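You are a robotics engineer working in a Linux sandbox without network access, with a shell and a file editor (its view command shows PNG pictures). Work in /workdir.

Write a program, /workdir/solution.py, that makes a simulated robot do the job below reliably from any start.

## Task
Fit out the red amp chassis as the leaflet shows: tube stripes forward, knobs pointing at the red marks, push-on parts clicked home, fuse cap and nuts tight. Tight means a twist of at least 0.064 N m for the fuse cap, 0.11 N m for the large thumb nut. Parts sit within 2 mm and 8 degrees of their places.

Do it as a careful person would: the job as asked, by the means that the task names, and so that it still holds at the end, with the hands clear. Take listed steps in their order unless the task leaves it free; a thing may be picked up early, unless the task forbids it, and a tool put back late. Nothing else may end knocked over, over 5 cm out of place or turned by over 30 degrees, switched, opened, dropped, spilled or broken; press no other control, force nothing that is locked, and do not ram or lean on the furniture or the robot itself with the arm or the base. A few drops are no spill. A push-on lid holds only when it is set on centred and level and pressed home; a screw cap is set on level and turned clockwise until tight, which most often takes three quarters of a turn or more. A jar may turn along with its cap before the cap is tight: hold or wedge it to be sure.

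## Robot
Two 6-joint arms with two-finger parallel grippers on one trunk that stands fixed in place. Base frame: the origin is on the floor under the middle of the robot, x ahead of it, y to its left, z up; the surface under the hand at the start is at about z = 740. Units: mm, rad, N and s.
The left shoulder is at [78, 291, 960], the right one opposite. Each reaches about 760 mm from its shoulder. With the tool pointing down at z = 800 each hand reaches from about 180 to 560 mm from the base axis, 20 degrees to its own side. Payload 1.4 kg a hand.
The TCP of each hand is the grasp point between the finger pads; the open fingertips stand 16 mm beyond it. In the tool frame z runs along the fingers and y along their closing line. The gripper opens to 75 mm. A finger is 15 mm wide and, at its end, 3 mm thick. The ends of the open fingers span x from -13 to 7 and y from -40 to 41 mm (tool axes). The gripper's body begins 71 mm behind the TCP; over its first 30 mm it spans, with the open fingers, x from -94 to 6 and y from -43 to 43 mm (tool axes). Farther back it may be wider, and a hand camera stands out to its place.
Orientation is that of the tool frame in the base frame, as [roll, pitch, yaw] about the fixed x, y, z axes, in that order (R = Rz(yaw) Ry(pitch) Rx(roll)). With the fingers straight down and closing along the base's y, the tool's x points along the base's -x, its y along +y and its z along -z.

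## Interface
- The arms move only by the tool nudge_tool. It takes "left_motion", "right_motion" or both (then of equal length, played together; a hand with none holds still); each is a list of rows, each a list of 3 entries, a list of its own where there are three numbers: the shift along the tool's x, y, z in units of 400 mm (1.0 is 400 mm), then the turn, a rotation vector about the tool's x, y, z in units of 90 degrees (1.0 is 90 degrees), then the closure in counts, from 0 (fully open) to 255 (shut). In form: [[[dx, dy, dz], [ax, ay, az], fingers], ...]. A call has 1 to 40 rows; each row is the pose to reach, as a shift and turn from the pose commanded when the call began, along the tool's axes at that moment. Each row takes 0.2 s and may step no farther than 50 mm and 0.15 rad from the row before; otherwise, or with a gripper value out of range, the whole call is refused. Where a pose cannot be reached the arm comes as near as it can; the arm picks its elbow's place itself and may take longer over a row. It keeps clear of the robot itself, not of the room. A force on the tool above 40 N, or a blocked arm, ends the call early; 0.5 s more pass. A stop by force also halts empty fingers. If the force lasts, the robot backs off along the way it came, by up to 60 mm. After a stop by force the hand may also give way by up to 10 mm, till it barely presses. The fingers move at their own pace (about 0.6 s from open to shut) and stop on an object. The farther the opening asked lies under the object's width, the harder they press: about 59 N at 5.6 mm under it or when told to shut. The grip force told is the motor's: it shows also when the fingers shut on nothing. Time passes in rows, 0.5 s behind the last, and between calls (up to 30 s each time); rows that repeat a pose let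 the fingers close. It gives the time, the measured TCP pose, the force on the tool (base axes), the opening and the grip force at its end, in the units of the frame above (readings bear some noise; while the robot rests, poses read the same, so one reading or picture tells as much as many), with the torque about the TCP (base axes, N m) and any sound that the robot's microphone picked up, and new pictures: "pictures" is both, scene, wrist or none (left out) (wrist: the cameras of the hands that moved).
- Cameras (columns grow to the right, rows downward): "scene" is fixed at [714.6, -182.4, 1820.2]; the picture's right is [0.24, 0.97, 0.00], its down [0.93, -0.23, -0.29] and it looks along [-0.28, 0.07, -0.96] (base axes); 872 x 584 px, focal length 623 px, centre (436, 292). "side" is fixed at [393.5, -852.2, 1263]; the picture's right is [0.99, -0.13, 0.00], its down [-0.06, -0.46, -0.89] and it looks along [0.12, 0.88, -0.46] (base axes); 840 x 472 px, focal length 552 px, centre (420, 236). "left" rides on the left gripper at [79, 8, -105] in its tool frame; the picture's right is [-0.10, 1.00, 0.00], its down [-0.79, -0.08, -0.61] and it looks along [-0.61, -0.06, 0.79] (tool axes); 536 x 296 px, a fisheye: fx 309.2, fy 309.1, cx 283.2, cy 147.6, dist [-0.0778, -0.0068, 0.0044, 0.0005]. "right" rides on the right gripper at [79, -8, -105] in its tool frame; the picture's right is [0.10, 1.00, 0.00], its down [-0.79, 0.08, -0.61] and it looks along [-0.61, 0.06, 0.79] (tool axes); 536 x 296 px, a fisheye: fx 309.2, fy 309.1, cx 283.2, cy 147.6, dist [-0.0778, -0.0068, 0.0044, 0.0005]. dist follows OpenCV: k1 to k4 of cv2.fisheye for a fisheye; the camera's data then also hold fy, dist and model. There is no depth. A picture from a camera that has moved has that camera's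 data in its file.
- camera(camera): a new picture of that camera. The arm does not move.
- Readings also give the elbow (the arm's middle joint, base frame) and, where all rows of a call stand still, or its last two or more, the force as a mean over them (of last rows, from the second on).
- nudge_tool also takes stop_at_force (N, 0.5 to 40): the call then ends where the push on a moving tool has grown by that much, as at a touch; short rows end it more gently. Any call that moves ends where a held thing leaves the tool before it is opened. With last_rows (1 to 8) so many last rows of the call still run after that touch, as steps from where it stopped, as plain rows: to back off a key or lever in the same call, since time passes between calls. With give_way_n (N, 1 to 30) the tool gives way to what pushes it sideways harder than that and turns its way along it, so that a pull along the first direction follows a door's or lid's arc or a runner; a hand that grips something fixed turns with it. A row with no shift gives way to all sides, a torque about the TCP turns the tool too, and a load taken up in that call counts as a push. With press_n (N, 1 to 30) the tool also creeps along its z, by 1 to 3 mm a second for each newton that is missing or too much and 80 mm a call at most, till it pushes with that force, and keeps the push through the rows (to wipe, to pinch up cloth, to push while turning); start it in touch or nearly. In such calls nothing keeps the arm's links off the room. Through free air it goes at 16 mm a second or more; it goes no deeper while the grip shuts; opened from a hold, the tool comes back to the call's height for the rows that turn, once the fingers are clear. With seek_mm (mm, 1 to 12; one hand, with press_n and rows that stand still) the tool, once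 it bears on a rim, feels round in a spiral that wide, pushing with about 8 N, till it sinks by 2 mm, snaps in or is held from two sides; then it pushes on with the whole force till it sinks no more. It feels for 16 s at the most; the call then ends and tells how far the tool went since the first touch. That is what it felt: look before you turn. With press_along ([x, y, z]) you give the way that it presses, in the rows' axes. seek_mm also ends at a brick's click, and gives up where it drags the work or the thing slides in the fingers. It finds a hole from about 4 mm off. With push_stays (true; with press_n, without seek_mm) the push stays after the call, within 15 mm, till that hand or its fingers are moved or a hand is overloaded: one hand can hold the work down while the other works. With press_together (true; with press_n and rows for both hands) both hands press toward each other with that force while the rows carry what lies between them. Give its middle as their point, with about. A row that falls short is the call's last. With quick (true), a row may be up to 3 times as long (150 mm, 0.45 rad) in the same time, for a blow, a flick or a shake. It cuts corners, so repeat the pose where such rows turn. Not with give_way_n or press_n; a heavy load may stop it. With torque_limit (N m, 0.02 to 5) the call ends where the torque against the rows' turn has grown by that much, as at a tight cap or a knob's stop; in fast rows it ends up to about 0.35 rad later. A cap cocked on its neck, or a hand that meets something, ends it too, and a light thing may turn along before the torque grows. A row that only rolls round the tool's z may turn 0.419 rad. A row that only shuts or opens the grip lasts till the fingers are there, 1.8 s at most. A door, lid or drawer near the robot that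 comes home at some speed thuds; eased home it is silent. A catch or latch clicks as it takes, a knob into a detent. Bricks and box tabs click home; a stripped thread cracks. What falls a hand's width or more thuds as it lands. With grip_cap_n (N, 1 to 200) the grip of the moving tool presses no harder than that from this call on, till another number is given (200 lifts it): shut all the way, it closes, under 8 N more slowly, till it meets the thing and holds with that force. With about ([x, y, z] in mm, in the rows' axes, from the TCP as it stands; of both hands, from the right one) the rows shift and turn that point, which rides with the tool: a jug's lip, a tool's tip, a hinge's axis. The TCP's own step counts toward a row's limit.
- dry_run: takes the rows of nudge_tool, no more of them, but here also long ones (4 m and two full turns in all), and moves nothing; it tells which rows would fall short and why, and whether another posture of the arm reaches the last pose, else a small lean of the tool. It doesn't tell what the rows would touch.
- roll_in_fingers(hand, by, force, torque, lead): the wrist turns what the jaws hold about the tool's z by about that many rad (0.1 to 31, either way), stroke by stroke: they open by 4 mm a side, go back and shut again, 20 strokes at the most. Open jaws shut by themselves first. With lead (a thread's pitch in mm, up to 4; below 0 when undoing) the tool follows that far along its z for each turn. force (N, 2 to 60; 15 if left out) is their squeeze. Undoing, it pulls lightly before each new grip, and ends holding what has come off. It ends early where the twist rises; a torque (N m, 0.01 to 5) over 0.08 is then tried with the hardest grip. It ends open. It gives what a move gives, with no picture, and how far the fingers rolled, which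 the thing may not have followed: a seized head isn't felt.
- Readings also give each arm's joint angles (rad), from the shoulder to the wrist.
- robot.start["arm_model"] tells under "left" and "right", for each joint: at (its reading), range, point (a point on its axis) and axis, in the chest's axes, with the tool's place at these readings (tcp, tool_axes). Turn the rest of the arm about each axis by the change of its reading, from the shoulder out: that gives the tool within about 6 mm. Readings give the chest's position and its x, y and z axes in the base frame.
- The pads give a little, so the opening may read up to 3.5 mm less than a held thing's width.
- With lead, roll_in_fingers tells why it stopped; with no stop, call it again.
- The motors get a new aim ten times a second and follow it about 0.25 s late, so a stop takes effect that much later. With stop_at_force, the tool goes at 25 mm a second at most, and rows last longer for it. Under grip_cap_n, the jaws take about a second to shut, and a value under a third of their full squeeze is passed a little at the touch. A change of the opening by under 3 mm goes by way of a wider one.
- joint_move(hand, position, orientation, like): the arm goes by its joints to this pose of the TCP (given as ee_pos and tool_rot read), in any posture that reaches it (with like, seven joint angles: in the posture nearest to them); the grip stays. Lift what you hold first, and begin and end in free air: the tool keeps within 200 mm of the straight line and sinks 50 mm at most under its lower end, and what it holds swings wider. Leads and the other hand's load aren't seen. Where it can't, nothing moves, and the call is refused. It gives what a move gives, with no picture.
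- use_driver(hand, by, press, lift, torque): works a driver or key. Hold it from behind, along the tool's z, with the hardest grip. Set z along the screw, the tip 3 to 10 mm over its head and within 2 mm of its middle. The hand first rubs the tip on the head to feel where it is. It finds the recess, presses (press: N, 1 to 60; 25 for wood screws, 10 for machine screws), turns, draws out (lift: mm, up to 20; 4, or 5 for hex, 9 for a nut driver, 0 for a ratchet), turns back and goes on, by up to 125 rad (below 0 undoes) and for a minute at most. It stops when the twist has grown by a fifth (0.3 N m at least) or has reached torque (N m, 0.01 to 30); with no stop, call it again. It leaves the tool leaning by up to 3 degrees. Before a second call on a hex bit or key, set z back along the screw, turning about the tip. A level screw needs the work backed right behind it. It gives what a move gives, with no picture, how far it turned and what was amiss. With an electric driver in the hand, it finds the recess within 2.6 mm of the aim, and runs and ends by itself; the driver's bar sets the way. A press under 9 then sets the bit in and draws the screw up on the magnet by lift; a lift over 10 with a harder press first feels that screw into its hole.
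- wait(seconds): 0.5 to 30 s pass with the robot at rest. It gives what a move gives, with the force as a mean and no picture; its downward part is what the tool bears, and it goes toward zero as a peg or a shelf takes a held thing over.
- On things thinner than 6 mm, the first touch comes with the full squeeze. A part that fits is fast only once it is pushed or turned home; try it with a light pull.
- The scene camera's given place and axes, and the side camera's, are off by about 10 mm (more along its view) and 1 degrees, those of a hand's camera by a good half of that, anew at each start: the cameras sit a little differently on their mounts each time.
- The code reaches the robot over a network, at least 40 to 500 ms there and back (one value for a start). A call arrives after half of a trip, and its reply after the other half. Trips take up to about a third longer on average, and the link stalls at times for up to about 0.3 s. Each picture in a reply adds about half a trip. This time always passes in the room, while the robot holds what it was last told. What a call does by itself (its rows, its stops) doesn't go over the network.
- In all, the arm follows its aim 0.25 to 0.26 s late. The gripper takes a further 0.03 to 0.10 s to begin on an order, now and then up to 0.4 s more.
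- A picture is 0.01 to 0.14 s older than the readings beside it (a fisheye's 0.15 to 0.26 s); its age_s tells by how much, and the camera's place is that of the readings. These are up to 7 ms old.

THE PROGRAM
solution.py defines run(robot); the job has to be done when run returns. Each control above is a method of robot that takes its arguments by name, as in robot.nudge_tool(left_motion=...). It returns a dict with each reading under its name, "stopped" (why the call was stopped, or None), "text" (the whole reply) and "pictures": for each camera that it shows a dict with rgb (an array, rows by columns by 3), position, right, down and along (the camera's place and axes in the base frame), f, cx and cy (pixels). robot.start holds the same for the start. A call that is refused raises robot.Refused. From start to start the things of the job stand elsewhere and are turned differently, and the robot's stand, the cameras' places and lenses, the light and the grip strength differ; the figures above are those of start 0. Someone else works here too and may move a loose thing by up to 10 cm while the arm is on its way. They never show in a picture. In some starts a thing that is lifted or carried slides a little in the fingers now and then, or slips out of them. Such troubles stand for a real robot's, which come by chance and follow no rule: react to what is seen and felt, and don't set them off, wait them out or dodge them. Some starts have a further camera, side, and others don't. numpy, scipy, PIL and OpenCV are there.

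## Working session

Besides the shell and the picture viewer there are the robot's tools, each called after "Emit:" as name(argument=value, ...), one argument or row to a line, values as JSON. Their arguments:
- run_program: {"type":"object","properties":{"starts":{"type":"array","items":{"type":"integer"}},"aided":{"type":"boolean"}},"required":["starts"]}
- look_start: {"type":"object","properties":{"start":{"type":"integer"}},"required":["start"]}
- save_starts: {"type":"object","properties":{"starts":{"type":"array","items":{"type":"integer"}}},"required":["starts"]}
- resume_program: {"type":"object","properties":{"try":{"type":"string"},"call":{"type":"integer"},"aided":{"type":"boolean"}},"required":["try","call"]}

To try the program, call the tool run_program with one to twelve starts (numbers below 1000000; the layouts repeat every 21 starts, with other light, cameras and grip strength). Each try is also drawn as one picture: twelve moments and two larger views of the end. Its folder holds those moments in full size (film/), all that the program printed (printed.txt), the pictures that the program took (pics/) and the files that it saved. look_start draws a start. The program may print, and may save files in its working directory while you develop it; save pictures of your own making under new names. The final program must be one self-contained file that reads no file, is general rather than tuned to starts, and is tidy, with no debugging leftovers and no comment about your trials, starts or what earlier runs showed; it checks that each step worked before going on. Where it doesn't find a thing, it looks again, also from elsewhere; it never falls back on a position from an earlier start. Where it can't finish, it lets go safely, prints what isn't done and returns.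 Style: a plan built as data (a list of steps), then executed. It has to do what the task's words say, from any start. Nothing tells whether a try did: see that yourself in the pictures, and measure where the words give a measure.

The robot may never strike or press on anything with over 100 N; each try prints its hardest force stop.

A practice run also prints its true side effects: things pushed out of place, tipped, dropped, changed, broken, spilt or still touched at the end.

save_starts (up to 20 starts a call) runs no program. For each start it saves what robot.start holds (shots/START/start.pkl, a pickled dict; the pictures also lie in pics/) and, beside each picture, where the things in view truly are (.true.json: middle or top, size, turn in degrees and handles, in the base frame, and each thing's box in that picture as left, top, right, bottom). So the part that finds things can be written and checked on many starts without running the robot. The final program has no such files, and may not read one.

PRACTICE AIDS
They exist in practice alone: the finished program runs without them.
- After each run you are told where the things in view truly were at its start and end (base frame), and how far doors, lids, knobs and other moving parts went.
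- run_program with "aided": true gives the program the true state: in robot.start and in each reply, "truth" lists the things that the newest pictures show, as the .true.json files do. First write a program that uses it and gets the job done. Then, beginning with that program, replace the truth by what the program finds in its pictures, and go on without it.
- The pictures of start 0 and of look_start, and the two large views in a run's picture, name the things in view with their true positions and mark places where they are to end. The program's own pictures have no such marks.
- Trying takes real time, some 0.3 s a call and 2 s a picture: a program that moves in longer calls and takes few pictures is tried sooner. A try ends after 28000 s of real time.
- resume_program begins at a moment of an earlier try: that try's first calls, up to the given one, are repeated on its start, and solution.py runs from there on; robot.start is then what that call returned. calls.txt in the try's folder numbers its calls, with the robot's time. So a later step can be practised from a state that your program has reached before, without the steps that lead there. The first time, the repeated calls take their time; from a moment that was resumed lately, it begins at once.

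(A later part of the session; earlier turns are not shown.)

```bash
cd /workdir && cat src/p6_planning.py
```

```text
# ---------------------------------------------------------------- grasps, regrasps and paths

SPINS = np.arange(24) * 15 * DEG
ROLLED = (np.arange(24)[:, None] + np.arange(24)) % 24
NEVER = 1e3
REGRASP_COST, TOO_HARD = 6, 50
FINGER_ROOM, TIGHT_ROOM = 11, 6


def on_pad(points):
    """How far inside a finger's face points of the tool's frame lie."""
    return np.array([cv2.pointPolygonTest(PAD, (float(x), float(z)), True) for x, _, z in points])


def squared(kind, held):
    """How a part lies in the hand once the pads have turned its axis into their plane and pushed it to the middle."""
    axis = held[:3, Z]
    pivot = held[:3, 3] + axis * np.clip(((0, 0, 8) - held[:3, 3]) @ axis, 0, kind.height)
    if abs(axis[Y]) > .75:
        return shift(y=-carry(held, [kind.middle])[0, Y]) @ held
    swing = np.cross(axis, unit(axis * (1, 0, 1)))
    return shift(y=-pivot[Y]) @ about(shift(*pivot), twist(np.r_[unit(swing) * np.arcsin(length(swing)), 0, 0, 0])) @ held


class Grasps:
    """The ways to hold a kind of part: poses[spin, hold] is the tool in the part's frame."""

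    def __init__(self, kind):
        holds, costs, widths, pitches = [], [], [], []
        for grip in kind.grips:
            band, width, spins = grip.band, grip.width, grip.spins
            levels = np.arange(0, kind.height + .1, 1.)
            in_band = (levels >= band[0]) & (levels <= band[1])
            wider = (np.interp(levels, kind.levels, kind.radii) > width / 2 + .4) & ~in_band
            heights = {max(band[1] - 12, np.mean(band)), min(band[0] + 12, np.mean(band))}
            slants = [slant * DEG for slant in range(-180, 181, 10) if grip.slants[0] <= abs(slant) <= grip.slants[1]]
            for pitch, height, depth, aside in grid(slants, sorted(heights), kind.depths, kind.asides):
                corner = 4 * np.sin(2 * pitch) * (depth > 9 and kind.height < 22)
                hold = pointing((aside, 0, height), 0, pitch) @ shift(1.5 + max(8 - depth, 0) / 4 - corner, 0, -depth)
                axis = carry(inverse(hold), np.outer(levels, (0, 0, 1)) + (aside, 0, 0))
                inside = on_pad(axis)
                touch = (inside[in_band] > 1.5).sum()
                wanted = min(band[1] - band[0], 22)
                if touch < min(6, wanted) or (inside[wider] > -2.5).any() or axis[:, Z].min() < kind.radius - 64:
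                    continue
                cost = 2 * max(1 - touch / wanted, 0) + (max(depth - 4, 0) / 8) ** 2 + abs(aside) / 50
                holds.append(hold), widths.append(width), pitches.append(pitch)
                costs.append([cost if spins is None or round(spin / DEG) in spins else NEVER for spin in SPINS])
        self.poses = turn(Z, SPINS)[:, None] @ np.array(holds)
        self.cost, self.widths, self.pitches = np.transpose(costs), np.array(widths), np.array(pitches)


@dataclass(eq=False)
class Goal:
    """Where a part is to go, from how high it must be lowered, and whether it is to be screwed on there."""
    pose: np.ndarray
    lift: float = 25
    screwed: bool = False

    def rate(self, costs, poses):
        """From the costs of the hand's poses at each spin, those of arriving with them."""
        pitch = np.arccos(np.clip(-poses[..., Z, Z], -1, 1)) / DEG
        strokes = np.cumprod([np.roll(costs, k, 0) < costs.min(0) + 2.5 for k in range(1, 13)], 0).sum(0)
        turning = np.where(strokes > 2, 30 / np.maximum(strokes, 1), NEVER) * self.screwed
        return costs + turning + 1.5 * (pitch / 45) ** 2 + (np.maximum(pitch - 42, 0) / 6) ** 2 + NEVER * (pitch > 57)


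@dataclass(eq=False)
class Move:
    """A grasp and where it takes the part: to its goal, or to a rest at which to take a new grip."""
    cost: float
    arm: Arm
    grasp: np.ndarray
    width: float
    target: np.ndarray
    final: bool
    room: float = FINGER_ROOM


class Planner:
    def __init__(self, world, arms):
        self.world, self.arms = world, arms
        self.grasps, self.rng = {}, np.random.default_rng(0)

    def grasps_of(self, kind):
        if kind not in self.grasps:
            self.grasps[kind] = Grasps(kind)
        return self.grasps[kind]

    def pose_costs(self, arm, poses, width, part, lift=25, room=FINGER_ROOM):
        """How awkward each tool pose is, for the joints and for the room round the hand. Lying parts may be nudged."""
        world, balls = self.world, hand_balls(width, width + room)
        slack = np.minimum(arm.leeway(arm.solve(poses)), arm.leeway(arm.solve(shift(z=lift) @ poses)))
        costs = np.where((slack > .015) & (poses[:, Z, Z] < -.25), 3 * np.maximum(1 - slack / .2, 0) ** 2 + 6 * np.maximum(1 - slack / .08, 0), NEVER)
        lying = [other for other in world.parts if other is not part and not upright(other.pose)]
        firm, upper = world.solids([world.floor, part, *lying]), balls[:, Z] < -30
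        checks = [(Solids([world.floor]), balls, 2.5, 12), (firm, balls[upper], 10, 12), (firm, balls[~upper], 7, 12)]
        for solids, balls, wanted, hardness in checks + [(Solids([other]), balls, 4, 1.5) for other in lying]:
            left = np.flatnonzero(costs < NEVER)
            gap = solids.clearance(poses[left], balls, wanted)
            costs[left] += np.where(gap > -7, 5 * (1 - np.maximum(gap, 0) / wanted) ** 2 - hardness * np.minimum(gap, 0), NEVER)
        return costs

    def rest_costs(self, arm, part, rest, lift=25, spins=slice(None)):
        """The cost of every grasp of a part at a pose."""
        grasps = self.grasps_of(part.shape)
        costs = np.full(grasps.cost.shape, NEVER)
        for width in set(grasps.widths):
            chosen = np.zeros(costs.shape, bool)
            chosen[spins] = grasps.widths == width
            costs[chosen] = self.pose_costs(arm, rest @ grasps.poses[chosen], width, part, lift)
        return costs

    def free_spot(self, arms, part):
        """An open, level place within easy reach of these arms."""
        if part.shape is GUARD:
            return put_down(GUARD, shift(*GUARD.holders[0][0]))
        places = grid(np.arange(-190, 120, 15), np.arange(-465, 466, 15), [BOARD + 6])
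        edge = np.abs((np.abs(places[:, :2] - (-50, 0)) - (160, 360)).max(1))
        solids = self.world.solids([self.world.floor, part])
        room = np.minimum(solids.distance(places), solids.distance(places + (0, 0, 60)))
        strain = np.max([np.abs(length(places[:, :2] - arm.root()[:2, 3]) - 350) for arm in arms], 0)
        need = part.shape.height / 2 + 20
        merit = np.minimum(room, 90) - strain / 5 - 3 * np.maximum(need - edge, 0) - (NEVER if part.shape is FUSE else 25) * ~on_board(places)
        place = places[merit.argmax()]
        return shift(*place[:2], floor_under(place))

    def rests(self, arms, part):
        """The poses in which a part may be put down, each with its extra cost."""
        kind, spot = part.shape, self.free_spot(arms, part)
        tilts = kind.tilts if 180 in kind.tilts else kind.tilts[:2]
        return [(put_down(kind, spot @ turn(Z, angle) @ turn(Y, tilt * DEG) @ shift(*-kind.middle)), min(tilt, 2))
                for tilt in tilts for angle in (SPINS[::2] if tilt % 180 else [0])]

    def choices(self, arms, part, goal, regrasps):
        """Where the part may be taken next: the poses, what the rest of the way costs, and per arm the cost of each grasp there."""
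        grasps, turns = self.grasps_of(part.shape), ROLLED[:1] if part.shape.keyed else ROLLED
        tables = np.array([goal.rate(self.rest_costs(arm, part, goal.pose, goal.lift), grasps.poses)[turns] for arm in arms])
        targets, onward = goal.pose @ turn(Z, SPINS[:len(turns)]), np.zeros(len(turns))
        if regrasps:
            rests = self.rests(arms, part)
            targets = np.concatenate([targets] + [put_down(part.shape, rest @ turn(Z, SPINS)) for rest, _ in rests])
            tables = np.concatenate([tables] + [[self.rest_costs(arm, part, rest, spins=slice(None, None, 1 if abs(rest[Z, Z]) > .99 else 12))[ROLLED]
                                                 for arm in arms] for rest, _ in rests], 1)
            extras = np.repeat([REGRASP_COST + extra for _, extra in rests], len(SPINS))
            onward = np.r_[onward, np.full(len(extras), NEVER)]
            for _ in range(regrasps):
                holding = (tables + onward[:, None, None]).min(1, keepdims=True) + grasps.cost
                onward[len(turns):] = extras + (tables[:, len(turns):] + holding).min((0, 2, 3))
        return targets, onward, tables, len(turns)

    def effort(self, part):
        """How hard it is to take a part and to stand it up."""
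        costs = min((self.rest_costs(arm, part, part.pose) + self.grasps_of(part.shape).cost).min() for arm in self.arms)
        return min(costs, 20) + 3 * (not upright(part.pose)) + 10 * part.shape.least / part.score

    def plan_pick(self, part, goal):
        """The grasp that begins the cheapest way to the goal."""
        grasps, moves = self.grasps_of(part.shape), []
        here = {arm: self.rest_costs(arm, part, part.pose) + grasps.cost + part.shunned(grasps.poses) for arm in self.arms}
        able = [arm for arm in self.arms if here[arm].min() < TOO_HARD]
        for arms, regrasps in [([arm], regrasps) for regrasps in (0, 3) for arm in able] + [(self.arms, 3)] * bool(able):
            if regrasps and min(move.cost for move in moves) < min(here[arm].min() for arm in arms) + REGRASP_COST * len(arms) ** 2 + 4:
                continue
            targets, onward, tables, finals = self.choices(arms, part, goal, regrasps)
            costs = tables + onward[:, None, None] + np.array([here[arm] for arm in arms])[:, None]
            arm, way, spin, hold = np.unravel_index(costs.argmin(), costs.shape)
            moves.append(Move(costs.min(), arms[arm], grasps.poses[spin, hold], grasps.widths[hold], targets[way], way < finals))
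        best = min(moves, key=lambda move: move.cost, default=None)
        easiest = min(costs.min() for costs in here.values())
        if easiest > REGRASP_COST and part.shape is not GUARD:
            fetch = self.plan_fetch(min(self.arms, key=lambda arm: length(arm.root()[:3, 3] - part.middle)), part)
            fetch.cost += REGRASP_COST
            best = fetch if fetch.cost < min(easiest, TOO_HARD) else best
        if not best or best.cost >= NEVER:
            raise Blocked(f"no way to take the {part.shape.name}")
        return best

    def rough_grasps(self, arm, part, settings):
        """The grasps, widths and costs for rows of yaw, pitch, roll (in degrees), height on the part and depth."""
        kind, (yaw, pitch, roll, height, depth) = part.shape, settings.T
        axes = inverse(part.pose) @ pointing(part.pose[:3, 3], yaw * DEG, pitch * DEG) @ turn(X, roll * DEG)
        grasps, skew = shift(z=height) @ axes @ shift(z=-depth), np.abs(np.arcsin(np.clip(axes[:, Z, Y], -1, 1)))
        costs, widths = np.full(len(grasps), NEVER), np.zeros(len(grasps))
        usable = ((skew < 32 * DEG) | (kind.height < 30)) & (arm.leeway(arm.solve(part.pose @ grasps)) > .015)
        x, y, z = np.moveaxis(np.float32(carry(inverse(grasps[usable]), kind.hull)), -1, 0)
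        between = np.abs(y) * ((x < 7) & (z < 17) & (x > -8 + .7 * (z - 16)))
        widths[usable] = 2 * np.ceil(between.max(1))
        bulge = widths[usable] - 2 * (between * ((np.abs(x + 1) < 8) & (np.abs(z - depth[usable, None]) < 8))).max(1)
        costs[usable] = np.minimum(bulge, 8) + NEVER * (z.min(1) < -60)
        costs += 6 * np.sin(2 * skew) ** 2 + ((depth - 5) / 3.5) ** 2 + np.abs(height - kind.height / 2) / 15 + part.shunned(grasps)
        for width in set(widths[costs < NEVER]):
            chosen = (widths == width) & (costs < NEVER)
            costs[chosen] += self.pose_costs(arm, part.pose @ grasps[chosen], width, part, 15, TIGHT_ROOM)
        return grasps, widths, costs

    def plan_fetch(self, arm, part):
        """A rough grasp, perhaps askew and with little room, to get a part out of a corner."""
        kind, rng = part.shape, np.random.default_rng(0)
        bands = np.array([grip.band for grip in kind.grips])
        low, high = (19, kind.height - 12) if kind.height > 50 else (bands.min() + 2, bands.max() - 2)
        limits = np.array([(-360, -55, -60, low, 5), (360, 60, 60, high, 13)])
        settings = rng.uniform(*limits, (12000, 5))
        for scatter in (1, .7, .4, 0):
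            grasps, widths, costs = self.rough_grasps(arm, part, settings)
            order = np.argsort(costs)[:25]
            nearby = settings[order] + scatter * rng.normal(size=(40, 25, 5)) * (9, 5, 5, kind.height / 15, 1.5)
            settings = np.vstack([settings[order], np.clip(nearby.reshape(-1, 5), *limits)])
        return Move(costs.min(), arm, grasps[order[0]], widths[order[0]], None, False, TIGHT_ROOM)

    def plan_carry(self, arm, goal, straight=True):
        """Where best to take the held part; unless straight, not yet to its goal."""
        part, grasp, rng = arm.part, inverse(arm.held), np.random.default_rng(0)
        swings = turn(Z, rng.uniform(-np.pi, np.pi, 900) * (part.shape is not GUARD))
        if part.shape.extent < 35:
            swings = swings @ twist(rng.normal(size=(900, 6)) * (.6, .6, 0, 0, 0, 0))
        attitude = framed(arm.taken[:3, :3], (0, 0, 0)) @ shift(*-part.shape.middle)
        targets = put_down(part.shape, self.free_spot([arm], part) @ swings @ attitude)
        costs = self.pose_costs(arm, targets @ grasp, arm.width, part, room=TIGHT_ROOM) + TOO_HARD - 15 * targets[:, Z, Z]
        best = Move(costs.min(), arm, grasp, arm.width, targets[costs.argmin()], False)
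        for arms, regrasps in ([arm], 0), ([arm], 3), (self.arms, 3):
            if best.cost > REGRASP_COST * len(arms) ** 2 + 3:
                targets, onward, _, finals = self.choices(arms, part, goal, regrasps)
                poses = targets @ grasp
                costs = goal.rate(self.pose_costs(arm, poses[:finals], arm.width, part, goal.lift), poses[:finals]) + NEVER * (not straight)
                costs = np.r_[costs, self.pose_costs(arm, poses[finals:], arm.width, part, room=TIGHT_ROOM) + onward[finals:]]
                if costs.min() < best.cost:
                    best = Move(costs.min(), arm, grasp, arm.width, targets[costs.argmin()], costs.argmin() < finals)
        if best.cost >= NEVER:
            raise Blocked(f"nowhere to put the {part.shape.name}")
        return best

    def stroke(self, arm, target):
        """Between which angles the held part can be turned at its target."""
        angles = np.arange(-40, 41) * 5 * DEG
        costs = self.pose_costs(arm, target @ turn(Z, angles) @ inverse(arm.held), arm.width, arm.part, 8)
        free = costs < costs[37:41].min() + 2.5
        first, last = angles[40 + np.cumprod(free[41:]).sum()], angles[40 - max(np.cumprod(free[39::-1]).sum(), 4)]
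        first = min(first, max(last + 170 * DEG, 0))
        return first, max(last, first - 170 * DEG)

    def margins(self, arm, path, wanted=20):
        """The share of the wanted clearance that each point of a path has to spare; near its ends less is wanted."""
        poses = arm.pose_at(path)
        gaps = self.world.solids([arm.part]).clearance(poses, arm.balls(), wanted + 1)
        way = np.r_[0, np.cumsum(length(np.diff(poses[:, :3, 3], axis=0)))]
        needed = np.minimum(wanted, np.minimum(gaps[0] + way / 8, gaps[-1] + (way[-1] - way) / 8) - 1)
        return (gaps - needed) / np.maximum(needed, 5)

    def route(self, arm, goal):
        """A clear path of joint angles from where the arm is."""
        def raised(q, height):
            pose = arm.pose_at(q)
            lifts = shift(z=np.linspace(0, max(height - pose[Z, 3], 0), 4)[1:])
            lowest = np.minimum(np.maximum(LOWEST + .08, [-9, -9, STRAIGHT_ELBOW + .3, -9, -9, -9]), q)
            return list(np.clip(arm.solve(lifts @ pose), lowest, np.maximum(HIGHEST - .08, q)))

        def rated(corners):
            way = np.r_[0, np.cumsum(np.abs(np.diff(corners, axis=0)) @ (45, 45, 35, 25, 20, 12) + 1e-6)]
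            path = resampled(corners, way, np.linspace(0, way[-1], int(way[-1]) + 3))
            margins = self.margins(arm, path)
            return margins.min(), margins.argmin(), path

        options = [[arm.aim, goal]]
        options += [[arm.aim, *raised(arm.aim, height), *raised(goal, height)[::-1], goal]
                    for height in (830, 880, 930, 980, 1030, 1080)]
        options += [[arm.aim, *raised(arm.aim, height), np.array([arm.aim[0], .1, 1.5, 1.2, 0, arm.aim[5]]),
                     np.array([goal[0], .1, 1.5, 1.2, 0, goal[5]]), *raised(goal, height)[::-1], goal] for height in (0, 900, 1000)]
        best = -np.inf, 0, None
        for corners in options:
            if best[0] < 0:
                best = max(best, rated(corners), key=lambda entry: entry[0])
        for bend in self.rng.normal(size=(150, 6)) * (.06, .08, .1, .12, .12, .12):
            margin, worst, path = best
            if margin > -.15:
                break
            bent = path + np.outer(np.interp(range(len(path)), (0, worst, len(path) - 1), (0, 1, 0)), bend)
            if (arm.leeway(bent) >= np.minimum(arm.leeway(path), .03)).all():
                best = max(best, rated(bent), key=lambda entry: entry[0])
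        if best[0] < -.6:
            raise Blocked("no clear way for the arm")
        return best[2]

    def standoff(self, arm, pose, opening):
        """The best pose from which to come to a grasp in a straight line, or to which to leave it."""
        ways = unit(np.array([(0, 0, up) - (1 - up) * pose[:3, Z] for up in (.5, 1, 0)] + [-pose[:3, Z] * (1, 1, .3)]))
        distances = np.arange(10, 101, 10)
        poses = shift(*(ways[:, None] * distances[:, None]).reshape(-1, 3).T) @ pose
        gaps = self.world.solids().clearance(poses, hand_balls(opening, opening), 16).reshape(len(ways), -1)
        strain = 100 * np.maximum(.03 - arm.leeway(arm.solve(poses)), 0).reshape(gaps.shape)
        merit = np.minimum.accumulate(np.minimum(gaps, 6) - strain, 1) + gaps / 2 - distances / 40 - NEVER * (distances < 40)
        return poses[merit.argmax()]

    def widest(self, arm, part, width):
        """How far the fingers may open to let go of a part."""
        openings = np.minimum(width + np.array([7, 9, 11, 13, 16, 19, 22]), OPEN)
        poses = shift(z=np.array([0, 10, 20])) @ arm.pose()
        gaps = [self.world.solids([part, self.world.floor]).clearance(poses, hand_balls(opening, opening), 12).min() for opening in openings]
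        return openings[np.minimum((openings - width) / 2 - 1.5, np.array(gaps) + max(3 - gaps[0], 0)).argmax()]
```

```bash
cd /workdir && cat src/p9_fitting.py
```

```text
# ---------------------------------------------------------------- handling and fitting

PATIENCE = 1500          # seconds for one step
GENTLE_SQUEEZE, STROKE_SQUEEZE = 15, 33
TIGHT = .18              # N m: well over what the cap and the nuts need
PROBES = 1.05 * np.sqrt(np.arange(26))[:, None] * turn(Z, np.arange(26) * 137.5 * DEG)[:, :2, X]


class Fitter(Lookout):
    """Takes the parts and fits them."""

    def __init__(self, robot, plan):
        super().__init__(robot, [step.kind for step in plan])
        self.plan = plan

    def undone(self):
        return [step for step in self.plan if all(part.fitted is not step for part in self.world.parts)]

    def behind(self, step):
        """Whether the part of an earlier step has come loose."""
        return any(other in self.undone() for other in self.plan[:self.plan.index(step)])

    def seat(self, step):
        return self.world.chassis.pose @ shift(*step.place)

    def goal(self, step, part):
        """The part's seat or, while its marks are unknown, a stand on which they should face the robot."""
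        if part.known:
            return Goal(self.seat(step), step.hover, bool(step.turns))
        arm = min(self.arms, key=lambda arm: length(arm.root()[:3, 3] - part.middle))
        spot = self.planner.free_spot([arm], part)
        return Goal(spot @ turn(Z, np.arctan2(*(spot - arm.root())[1::-1, 3])))

    def fit(self, step):
        """Do one step of the plan, through as many grips and tries as it takes, unless an earlier one comes undone."""
        part = next((part for part in self.world.parts if part.shape is step.kind and self.over_seat(step, part.pose)), None)
        pictures, holder, tries, troubled, begun = [], None, 0, False, self.clock
        for _ in range(25):
            if self.clock > begun + PATIENCE:
                break
            try:
                if troubled:
                    holder, troubled = self.recover(holder, step), False
                if not holder:
                    if self.behind(step):
                        return
                    if not (part in self.world.parts and self.over_seat(step, part.pose)):
                        part = self.find(step.kind, part, pictures)
                    pictures, move = [], self.planner.plan_pick(part, self.goal(step, part))
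                    holder, tries = move.arm, 2 * (move.target is None)
                    self.pick(part, move, step)
                move = self.planner.plan_carry(holder, self.goal(step, part), tries < 2 and not self.behind(step))
                if move.final and part.known:
                    tries += 1
                    self.hover(holder, move.target, step.hover)
                    target = self.insert(holder, step, move.target)
                    part.fitted = step
                    step.fasten(self, holder, step, target)
                    return self.check(holder, step, part)
                self.hover(holder, move.target, 20)
                pictures, holder = [self.set_down(holder, move.target)], None
            except Trouble as trouble:
                print(f"{step.name}: {trouble}")
                troubled = True
                if part:
                    part.fitted = None
        raise Lost(f"the {step.name} does not go on")

    @property
    def clock(self):
        return max(arm.reading["time_s"] for arm in self.arms)

    def over_seat(self, step, pose):
        """Whether a part at this pose would rest on its seat."""
        off = (pose - self.seat(step))[:3, 3]
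        return length(off[:2]) < 6 and -8 < off[Z] < step.rims[0][0] + 2

    def recover(self, arm, step):
        """Get clear after some trouble. Gives the arm if it still holds its part."""
        if not (arm and arm.part):
            return None
        part, pose = arm.part, arm.pose() @ arm.held
        if self.holds(arm):
            height = (pose - self.seat(step))[Z, 3]
            if self.lifts(arm, step.hover - height if height > -15 else 20):
                return arm
        part.pose, arm.part = pose, None
        if not self.over_seat(step, pose):
            self.world.parts.remove(part)
        self.let_go(arm, part)
        return None

    # -- taking and putting down

    @staticmethod
    def holds(arm):
        return arm.opening > min(.55 * arm.width, arm.width - 4.5)

    def lifts(self, arm, height):
        """Take the held part up. Gives whether it came along."""
        self.rise(arm, height)
        if (arm.pose_at(arm.aim) - arm.pose())[Z, 3] < 12:
            return True
        arm.relax()
        return False

    def pick(self, part, move, step):
        arm, kind, seated = move.arm, part.shape, self.over_seat(step, part.pose)
        part.missed = [*part.missed, part.pose @ move.grasp]
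        self.go(arm, self.planner.standoff(arm, part.pose @ move.grasp, move.width + move.room), move.width + move.room + 1)
        arm.settle(tolerance=3)
        picture, others = self.look(arm), [other for other in self.world.parts if other is not part]
        cov = resting_spread(part, 1.5, 1.2, .7)
        pose, score = best_near([Scan(picture, self.world, others, part.middle)], kind, part.pose, cov)
        if score < .15 * kind.least and len(part.missed) == 1:
            raise Trouble("it is no longer where it was")
        part.pose = pose
        refine(part, [picture], self.world, cov)
        hand, arm.width = part.pose @ move.grasp, move.width
        arm.slide(hand)
        arm.settle(hand)
        arm.shut(kind.squeeze if upright(part.pose) or kind.extent > 35 else GENTLE_SQUEEZE)
        if self.holds(arm) and arm.opening < move.width + 3:
            arm.part, arm.held, arm.taken = part, squared(kind, inverse(arm.pose()) @ part.pose), part.pose
            arm.width = min(move.width, arm.opening + 2)
            part.doubt(2 if upright(part.pose) else 6)
            part.latched = seated
            lifted, part.latched = self.lifts(arm, step.hover if seated else 30), False
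            if lifted:
                part.missed.pop()
                return
            arm.part = None
        self.let_go(arm, part)
        raise Trouble("it did not come up in the fingers")

    def hover(self, arm, target, height):
        """Bring the held part over a target, and look where the hand has got to."""
        self.go(arm, shift(z=height) @ target @ inverse(arm.held))
        if not self.holds(arm):
            raise Trouble("it has slipped out of the fingers")
        arm.settle(tolerance=3)
        self.look(arm)

    def set_down(self, arm, target):
        """Stand or lay the held part on the bench. Gives a picture of it there."""
        part, hand = arm.part, target @ inverse(arm.held)
        arm.slide(shift(z=7) @ hand)
        arm.settle(shift(z=6) @ hand, 1)
        arm.slide(shift(z=-4) @ hand, speed=3)
        self.release(arm)
        part.pose, part.missed = put_down(part.shape, shift(*(part.pose - target)[:2, 3]) @ target), []
        part.doubt(2 if upright(target) else 10)
        return self.look(arm)

    def release(self, arm):
        arm.relax()
        part, arm.part.pose, arm.part = arm.part, arm.pose() @ arm.held, None
        self.let_go(arm, part)

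    def let_go(self, arm, part):
        opening = self.planner.widest(arm, part, max(arm.width, arm.opening))
        arm.open_to(opening)
        arm.slide(self.planner.standoff(arm, arm.pose(), opening))

    # -- fitting

    def height(self, arm, step):
        """How far the held part's underside still is over its seat."""
        hull = step.kind.hull
        return carry(arm.pose() @ arm.held, hull[hull[:, Z] == 0])[:, Z].max() - step.place[Z]

    def insert(self, arm, step, target):
        """Lower the held part into its place, finding the way in at each rim. Gives the target as it was felt."""
        grasp, arm.clicked = inverse(arm.held), False
        if not upright(arm.taken):
            arm.shut(step.kind.squeeze)
        arm.slide(shift(z=step.rims[0][0] + 4) @ target @ grasp)
        for _ in range(2):
            arm.settle(shift(z=step.rims[0][0] + 4) @ target @ grasp)
            self.look(arm)
            if length((arm.pose() @ arm.held - target)[:2, 3]) < .8:
                break
        for rim, sunk in step.rims:
            target = self.probe(arm, step, target, rim, sunk)
        return target

    def probe(self, arm, step, target, rim, sunk):
        """Dip the held part at places ever farther from its target, till it sinks past a rim."""
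        grasp, rests = inverse(arm.held), []

        def dip(before, place):
            level = np.median(rests) if rests else rim
            bottom = min(level - 7, sunk - 3)
            stops = [(before, level + 3)] * 2 + [(place, height) for height in (level + 3, level + 3, level + .5, level - 3, bottom, bottom)]
            arm.send(arm.solve(np.array([shift(*xy, height) @ target @ grasp for xy, height in stops])))
            if self.behind(step):
                raise Trouble("a part that was fitted has come loose")
            return self.height(arm, step)

        arm.slide(shift(z=rim + 4) @ target @ grasp, speed=6)
        for before, place in zip(np.vstack([PROBES[:1], PROBES]), PROBES):
            rests.append(dip(before, place))
            if arm.clicked or rests[-1] < sunk:
                return shift(*place) @ target
            if len(rests) >= 7 and np.ptp(rests) > (rim - sunk) / 2:
                deepest = PROBES[:len(rests)][np.array(rests) < min(rests) + np.ptp(rests) / 4].mean(0)
                dip(place, deepest)
                return shift(*deepest) @ target
        if step.kind.hole and rim > step.kind.middle[Z]:
            arm.part.odds = arm.part.odds - (3, 0)
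        raise Trouble("it does not find its way in")

    def push_home(self, arm, step, target, forces=(4, 8, 14, 20, 25)):
        """Press ever harder till something clicks."""
        for force in forces:
            if not (arm.clicked or self.behind(step)):
                arm.press([arm.aim] * 2, target[:3, 3], force)
        arm.send(arm.aim)
        return arm.clicked and not self.behind(step)

    def click(self, arm, step, target):
        arm.slide(shift(z=-2) @ target @ inverse(arm.held), speed=3)
        if not self.push_home(arm, step, target):
            arm.part.doubt(25)
            raise Trouble("it does not click home")
        self.release(arm)

    def click_from_above(self, arm, step, target):
        """For a part that the fingers may not take all the way: if need be, let go and press on its top."""
        part = arm.part
        self.push_home(arm, step, target, (4, 8))
        self.release(arm)
        tips = hand_balls(0, 0)[:, :3]
        hand = framed(arm.pose()[:3, :3], (0, 0, 0))
        lowest = carry(hand, tips[tips[:, Z] > 15])
        tip = np.average(lowest, 0, np.exp(-lowest[:, Z]))
        hand = shift(*target[:3, 3] - tip + (0, 0, step.kind.height)) @ hand
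        if not arm.clicked:
            arm.shut(20)
            arm.slide(shift(z=20) @ hand, shift(z=8) @ hand)
            arm.settle(shift(z=7) @ hand)
            arm.slide(shift(z=-3) @ hand, speed=2)
            part.latched = self.push_home(arm, step, target)
            arm.slide(shift(z=30) @ hand)
        if not arm.clicked:
            raise Trouble("it does not click home")

    def leave(self, arm, step, target):
        """For a part that only rests in its place."""
        arm.slide(shift(z=max(step.rims[0][0] - 15, -3)) @ target @ inverse(arm.held), speed=3)
        if self.height(arm, step) > step.rims[0][1]:
            raise Trouble("it does not go down into its place")
        self.release(arm)

    def screw(self, arm, step, target):
        """Start the part on its thread and turn it clockwise, stroke by stroke, till it stands up to the twist."""
        part, grasp, height = arm.part, inverse(arm.held), self.height(arm, step)
        first, last = self.planner.stroke(arm, target)

        def sweep(end, up=0):
            middle = (first + last) / 2
            start = middle + heading(turn(Z, -middle) @ inverse(target) @ arm.pose_at(arm.aim) @ inverse(grasp))
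            angles = np.linspace(start, end, int(abs(end - start) / .125) + 2)
            return arm.solve(shift(z=height + up) @ target @ turn(Z, angles) @ grasp)

        for aside in np.diff(PROBES[::3], axis=0):
            arm.press(sweep(last), target[:3, 3], 3)
            arm.send(sweep(last))
            height = self.height(arm, step)
            arm.slide(shift(z=10) @ arm.pose_at(arm.aim), speed=3)
            if self.height(arm, step) < height + 4:
                break
            target = shift(*aside) @ target
            arm.send(sweep(first, 10))
            arm.slide(shift(z=-12) @ arm.pose_at(arm.aim), speed=3)
        else:
            raise Trouble("the thread does not take")
        arm.send(sweep(last))
        arm.part, part.pose, stops = None, shift(z=height) @ target, 0
        strokes = step.turns * 2 * np.pi / (first - last)
        for count in range(1, int(2.5 * strokes) + 3):
            try:
                arm.open_to(arm.width + 9)
                arm.send(sweep(first))
                arm.shut(STROKE_SQUEEZE)
                height = max(height - .65 * (first - last) / (2 * np.pi), 0)
                arm.send(sweep(last), **{"torque_limit": TIGHT} if count > strokes else {})
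                stops = 0
            except Tight:
                stops += 1
            except Trouble as trouble:
                print(f"{step.name}: {trouble}")
            if stops == 2:
                break
        arm.relax()
        self.let_go(arm, part)
        if stops < 2:
            part.fitted = None
            raise Lost(f"the {step.name} does not get tight")

    def check(self, arm, step, part):
        """Look whether the part sits in its place and faces the right way."""
        kind, seat, world = step.kind, self.seat(step), self.world
        if kind.keyed:
            part.pose, part.odds, pictures = seat, np.zeros(len(part.odds)), [self.look(arm)]
            part.odds[np.r_[-4:5] % len(part.odds)] = 1.5
            cov = recast(spread((.4, .2, .4), (1, 1, 2.5)) + spread((2.5, 0, 0) if kind is GUARD else (0, 0, 8 * (kind is KNOB)), 0),
                         shift(*kind.middle))
            for count in (2, 3, 4):
                pictures.append(self.look_closely(arm, part, pictures))
                others = [other for other in world.parts if other is not part]
                scans = [Scan(picture, world, others, part.middle) for picture in pictures]
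                part.pose, score = best_near(scans, kind, part.pose, cov)
                refine(part, pictures[-1 - (count == 2):], world, cov)
                off = inverse(seat) @ part.pose
                turned = abs(wrapped(heading(off) * 2) / 2 if kind is GUARD else heading(off))
                seated = carry(off, kind.hull[kind.hull[:, Z] == 0])[:, Z].max() < 4.5
                if part.within(5) > .8 and turned < 4 * DEG and seated:
                    break
            if not (part.known and turned < 5.5 * DEG and seated):
                raise Trouble("it does not sit as the leaflet shows")
        part.pose = seat

    def finish(self):
        """Put down whatever is held and take the hands away."""
        for arm in self.arms:
            if arm.part and self.holds(arm):
                target = self.planner.plan_carry(arm, Goal(self.planner.free_spot([arm], arm.part)), False).target
                self.go(arm, shift(z=20) @ target @ inverse(arm.held))
                self.set_down(arm, target)
        self.park()


# ---------------------------------------------------------------- the plan

@dataclass(eq=False)
class Step:
    name: str
    kind: Kind
    place: tuple          # of the part's origin on the chassis
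    hover: float          # from how far over that place it is lowered
    rims: list            # the heights at which it has to find its way in, each with the one under which it is in
    fasten: object
    turns: float = 0      # that its thread takes


PLAN = [
    Step("first preamp tube", PREAMP, (TUBE_ROW, NOVALS[1], 810.3), 23, [(9, 3.8)], Fitter.click),
    Step("second preamp tube", PREAMP, (TUBE_ROW, NOVALS[0], 810.3), 23, [(9, 3.8)], Fitter.click),
    Step("first shield", SHIELD, (TUBE_ROW, NOVALS[1], DECK), 74, [(55, 47), (11.7, 4)], Fitter.click),
    Step("second shield", SHIELD, (TUBE_ROW, NOVALS[0], DECK), 74, [(55, 47), (11.7, 4)], Fitter.click),
    Step("rectifier", RECTIFIER, (TUBE_ROW, OCTALS[2], 806.5), 29, [(15.5, 8.4)], Fitter.click),
    Step("first power tube", POWER, (TUBE_ROW, OCTALS[0], 806.5), 29, [(15.5, 8.4)], Fitter.click),
    Step("second power tube", POWER, (TUBE_ROW, OCTALS[1], 806.5), 29, [(15.5, 8.4)], Fitter.click),
    Step("first knob", KNOB, (PANEL_ROW, SHAFTS[2], 807), 26, [(13, 5.5)], Fitter.click),
    Step("second knob", KNOB, (PANEL_ROW, SHAFTS[1], 807), 26, [(13, 5.5)], Fitter.click),
    Step("third knob", KNOB, (PANEL_ROW, SHAFTS[0], 807), 26, [(13, 5.5)], Fitter.click),
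    Step("fuse", FUSE, (PANEL_ROW, FUSE_HOLDER, 805), 32, [(19, 14)], Fitter.leave),
    Step("pilot jewel", JEWEL, (PANEL_ROW, LAMP, 807.5), 20, [(7, 3)], Fitter.click_from_above),
    Step("fuse cap", CAP, (PANEL_ROW, FUSE_HOLDER, 818), 31, [(6, 4)], Fitter.screw, 3),
    Step("guard", GUARD, (TUBE_ROW, np.mean(POSTS), 914.5), 25, [(9.5, 5)], Fitter.leave),
    Step("first thumb nut", NUT, (TUBE_ROW, POSTS[0], 925.5), 21, [(7.5, 6)], Fitter.screw, 6.2),
    Step("second thumb nut", NUT, (TUBE_ROW, POSTS[1], 925.5), 21, [(7.5, 6)], Fitter.screw, 6.2),
]


def run(robot):
    fitter = Fitter(robot, PLAN)
    try:
        fitter.begin()
        for _ in range(2 * len(PLAN)):
            for step in fitter.undone()[:1]:
                fitter.fit(step)
    except (Lost, Trouble, robot.Refused) as reason:
        print(f"Stopped: {reason}.")
    try:
        fitter.finish()
    except (Trouble, robot.Refused) as reason:
        print(f"Could not clear the hands: {reason}.")
    print("Not done:", ", ".join(step.name for step in fitter.undone()) or "nothing")
```

```bash
cd /workdir && cat src/p4_world.py
```

```text
# ---------------------------------------------------------------- the world and its free room

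PAD = np.array([(6, 16), (-7, 16), (-38, -28), (-75, -47), (-94, -53), (-94, -71), (6, -71)], np.float32)
CAMERA = {hand: framed([[-.0975 * side, -.787, -.6092], [.9952, -.0771 * side, -.0597 * side], [0, -.6121, .7908]],
                       (79.2, 7.74 * side, -105.2)) for hand, side in SIDE.items()}


def finger_thickness(z):
    return np.interp(z, (-49.4, -11, 16), (23.5, 7.7, 2.9))


def hand_balls(inner, outer):
    """Balls (x, y, z, radius) round a hand whose fingers move between two openings; the radii hold a margin."""
    rim = []
    for start, end in zip(PAD, np.roll(PAD, -1, 0)):
        step = 6 if min(start[1], end[1]) > -30 else 13
        rim += list(np.linspace(start, end, int(length(end - start) / step) + 1, endpoint=False))
    rim += [(6, 10), (6, 4), (6, -8), (-5, 0), (-15, -15), (-10, -32), (-25, -45), (-50, -55)]
    balls = [(x, side * y, z, .6 + (16 - z) / 30) for x, z in rim for side in (1, -1)
             for y in (inner / 2, outer / 2 + finger_thickness(z))]
    balls += [(x, y, -86, 20) for x in np.linspace(-80, -8, 4) for y in np.linspace(-30, 30, 3)]
    balls += [(x, 0, -114, 12) for x in (10, 30, 50)]
    return np.array(balls + [(83, 0, -108, 25), (-44, 0, -120, 36), (-44, 0, -175, 60)])


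def part_balls(kind, held):
    """Balls that fill a part held at a pose in the tool's frame."""
    balls = []
    for x, y, z, half_x, half_y, radius, half_z in kind.solids:
        size = min(half_x + radius, half_y + radius, max(half_z, 4))
        spans = [max(half - size, 0) for half in (half_x + radius, half_y + radius, half_z)]
        steps = [np.linspace(-span, span, int(np.ceil(span / max(size, 6))) + 1) for span in spans]
        balls += [(*centre, size) for centre in carry(held, grid(*steps) + (x, y, z))]
    return np.array(balls)


class Solids:
    """The solids of some bodies, to measure distances to."""

    def __init__(self, bodies):
        tables = [np.reshape(body.shape.solids, (-1, 7)) for body in bodies]
        self.frames = np.concatenate([shift(*-table[:, :3].T) @ inverse(body.pose)
                                      for body, table in zip(bodies, tables)]).astype(np.float32)
        self.sizes = np.concatenate(tables)[:, 3:].astype(np.float32)

    def gaps(self, points, which):
        """The distances of points (n x 3, or such a set for each) from some of the solids."""
        frames, (half_x, half_y, radius, half_z) = self.frames[which], self.sizes[which].T[..., None]
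        x, y, z = np.moveaxis(np.abs(frames[:, :3, :3] @ np.swapaxes(np.float32(points), -1, -2) + frames[:, :3, 3:]), 1, 0)
        x, y, z = x - half_x, y - half_y, z - half_z
        flat = np.sqrt(np.maximum(x, 0) ** 2 + np.maximum(y, 0) ** 2) + np.minimum(np.maximum(x, y), 0) - radius
        return np.sqrt(np.maximum(flat, 0) ** 2 + np.maximum(z, 0) ** 2) + np.minimum(np.maximum(flat, z), 0)

    def distance(self, points):
        return self.gaps(points, slice(None)).min(0)

    def block(self, points, eye):
        """Which points have a solid between them and the eye."""
        starts = carry(self.frames, points + 3 * unit(eye - points))
        ways = carry(self.frames, [eye]) - starts + 1e-6
        halves = np.c_[self.sizes[:, :2] + self.sizes[:, 2:3], self.sizes[:, 3]][:, None] - .7
        enter = np.maximum(((-starts - np.sign(ways) * halves) / ways).max(-1), 0)
        leave = np.minimum(((-starts + np.sign(ways) * halves) / ways).min(-1), 1)
        solid, point = np.nonzero(enter < leave)
        start, way = starts[solid, point, :2], ways[solid, point, :2]
        nearest = np.clip(-(start * way).sum(-1) / (way * way).sum(-1), enter[solid, point], leave[solid, point])
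        radius = self.sizes[solid, 2]
        blocked = np.zeros(len(points), bool)
        blocked[point[(radius == 0) | (length(start + nearest[:, None] * way) < radius - .7)]] = True
        return blocked

    def clearance(self, poses, balls, enough=25):
        """For each pose, the least gap between the balls and the solids, up to enough."""
        least = np.full(len(poses), enough, np.float32)
        cells = np.unique(np.floor(balls[:, :3] / 45), axis=0, return_inverse=True)[1].ravel()
        groups = sorted((np.float32(balls[cells == cell]) for cell in range(cells.max() + 1)), key=len)
        for batch in np.array_split(np.arange(len(poses)), len(poses) // 600 + 1):
            for group in groups:
                batch = batch[least[batch] > -10]
                if not len(batch):
                    break
                middle, frames = group[:, :3].mean(0), np.float32(poses[batch])
                extent = (length(group[:, :3] - middle) + group[:, 3]).max()
                centres = carry(frames, [middle])[:, 0]
                hub = centres.mean(0)
                about_here = np.flatnonzero(self.gaps([hub], slice(None))[:, 0] < length(centres - hub).max() + extent + enough)
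                solid, pose = np.nonzero(self.gaps(centres, about_here) < extent + least[batch])
                gaps = self.gaps(np.float32(carry(frames, group[:, :3]))[pose], about_here[solid]) - group[:, 3]
                np.minimum.at(least, batch[pose], gaps.min(1))
        return least


@dataclass(eq=False)
class Part(Body):
    score: float = 0
    fitted: object = None                           # the step of the plan that it fulfils
    latched: bool = False
    missed: list = field(default_factory=list)      # the poses of the tool at which a grasp failed
    odds: np.ndarray = None                         # for each variant of its pose, as logarithms; the first is the best

    def __post_init__(self):
        self.odds = np.zeros(len(self.shape.variants))
        self.odds[0] = 3 * (self.shape.hole and self.pose[Z, Z] > .99)

    @property
    def chances(self):
        chances = np.exp(self.odds - self.odds.max())
        return chances / chances.sum()

    def within(self, degrees):
        """The chance that its stripe or its closed end is this near to where it is thought to be."""
        return self.chances[self.shape.variants[:, X, X] > np.cos(degrees * DEG)].sum()

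    @property
    def known(self):
        return self.within(22) > .85

    def weigh(self, evidence):
        """Add to the odds and take on the best variant."""
        self.odds = self.odds + evidence
        best = sum(gaussian_filter(self.chances, width, mode="wrap") for width in (.8, 12)).argmax()
        self.pose, self.odds = self.pose @ self.shape.variants[best], np.roll(self.odds, -best)

    def doubt(self, degrees):
        """Allow for its having rolled a little."""
        chances = gaussian_filter(self.chances, degrees / 3, mode="wrap") if self.shape.stripe else self.chances
        self.odds = np.log(chances + .01 / len(chances))

    def succeed(self, former):
        """Take over what was known of the same part, unless it has moved."""
        poses = self.pose @ self.shape.variants
        nearest = poses[(poses[:, :3, :3] * former.pose[:3, :3]).sum((1, 2)).argmax()]
        if length(self.middle - former.middle) < 12 and nearest[:3, Z] @ former.pose[:3, Z] > .9:
            self.pose, self.odds, self.missed = nearest, former.odds, former.missed

    @property
    def middle(self):
        return carry(self.pose, [self.shape.middle])[0]

    def shunned(self, grasps):
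        """An extra cost for grasps like those that failed."""
        poses = self.pose @ grasps
        return sum(8 * np.exp(-length((poses - pose)[..., :3, :] @ (30, 30, 30, 1)) / 15) for pose in self.missed)


class World:
    """What is known of the bench."""

    def __init__(self):
        self.base = np.eye(4)
        self.board = Body(board_shape(), np.eye(4), spread(1e-3, 1e-2))
        self.chassis = Body(chassis_shape(), np.eye(4), spread((1e-3, 1e-3, 5), (30, 30, 1e-2)))
        trunk = [box(-80, 166, -432, 432, 800, 863)] + [post(*place[:2], 62, 860, 1200) for place in SHOULDER.values()]
        self.trunk = Body(Fixture(np.zeros((0, 13)), trunk), np.eye(4), np.eye(6))
        floor = [box(-210, 110, -360, 360, TABLE - 20, BOARD), box(TABLE_EDGE, 500, -800, 800, TABLE - 40, TABLE)]
        self.floor = Body(Fixture(np.zeros((0, 13)), floor), np.eye(4), np.eye(6))
        self.easel = Body(easel_shape(), shift(150), spread((1e-3, 1e-3, 2), (8, 8, 1e-2)))
        self.others = [Body(self.easel.shape, shift(150, y), None) for y in (-130, 130)]
        self.parts = []

    def solids(self, but=()):
        bodies = [self.floor, self.board, self.chassis, self.trunk, *self.others, *self.parts]
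        return Solids([body for body in bodies if body not in but])

    def loosen(self, points):
        """Take the clicked-in part that is nearest to some points to have come loose."""
        latched = [part for part in self.parts if part.latched]
        if latched:
            part = min(latched, key=lambda part: Solids([part]).distance(points).min())
            part.latched, part.fitted = False, None

    def hidden(self, points, eye, body):
        """Which points of a body have something else between them and the eye."""
        unseen = [self.trunk, *self.others] + [body] * isinstance(body, Part)
        return self.solids(but=unseen).block(points, eye)


def on_board(points):
    return (np.abs(points[..., X] + 50) < 160) & (np.abs(points[..., Y]) < 360)


def floor_under(points):
    return np.where(on_board(points), BOARD, TABLE)


def upright(pose):
    return pose[..., Z, Z] > np.cos(4 * DEG)


def in_holder(kind, poses):
    places, reach, _ = kind.holders
    return upright(poses) & (length(poses[..., None, :2, 3] - places).min(-1) < reach)


def put_down(kind, poses):
    """The poses, raised or lowered till the part touches the board, the table or its holder."""
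    hull = carry(poses, kind.hull)
    return shift(z=(floor_under(hull) - hull[..., Z]).max(-1) + kind.holders[2] * in_holder(kind, poses)) @ poses


def tilt_of(pose):
    return np.arccos(np.clip(pose[..., Z, Z], -1, 1))


def levelled(kind, pose):
    """A round part that lies nearly as it would on a flat floor, and has one under it, is taken to lie just so."""
    off = kind.tilts[:2][-1] * DEG - tilt_of(pose)
    if kind.block or abs(off) > 7 * DEG:
        return pose
    swing = twist(np.r_[off * unit(np.cross((0, 0, 1), pose[:3, Z])), 0, 0, 0])
    flat = put_down(kind, about(shift(*carry(pose, [kind.middle])[0]), swing) @ pose)
    belly = carry(flat, kind.hull[length(kind.hull[:, :2]) > .8 * kind.radius])
    return flat if np.ptp(floor_under(belly)) == 0 else pose
```

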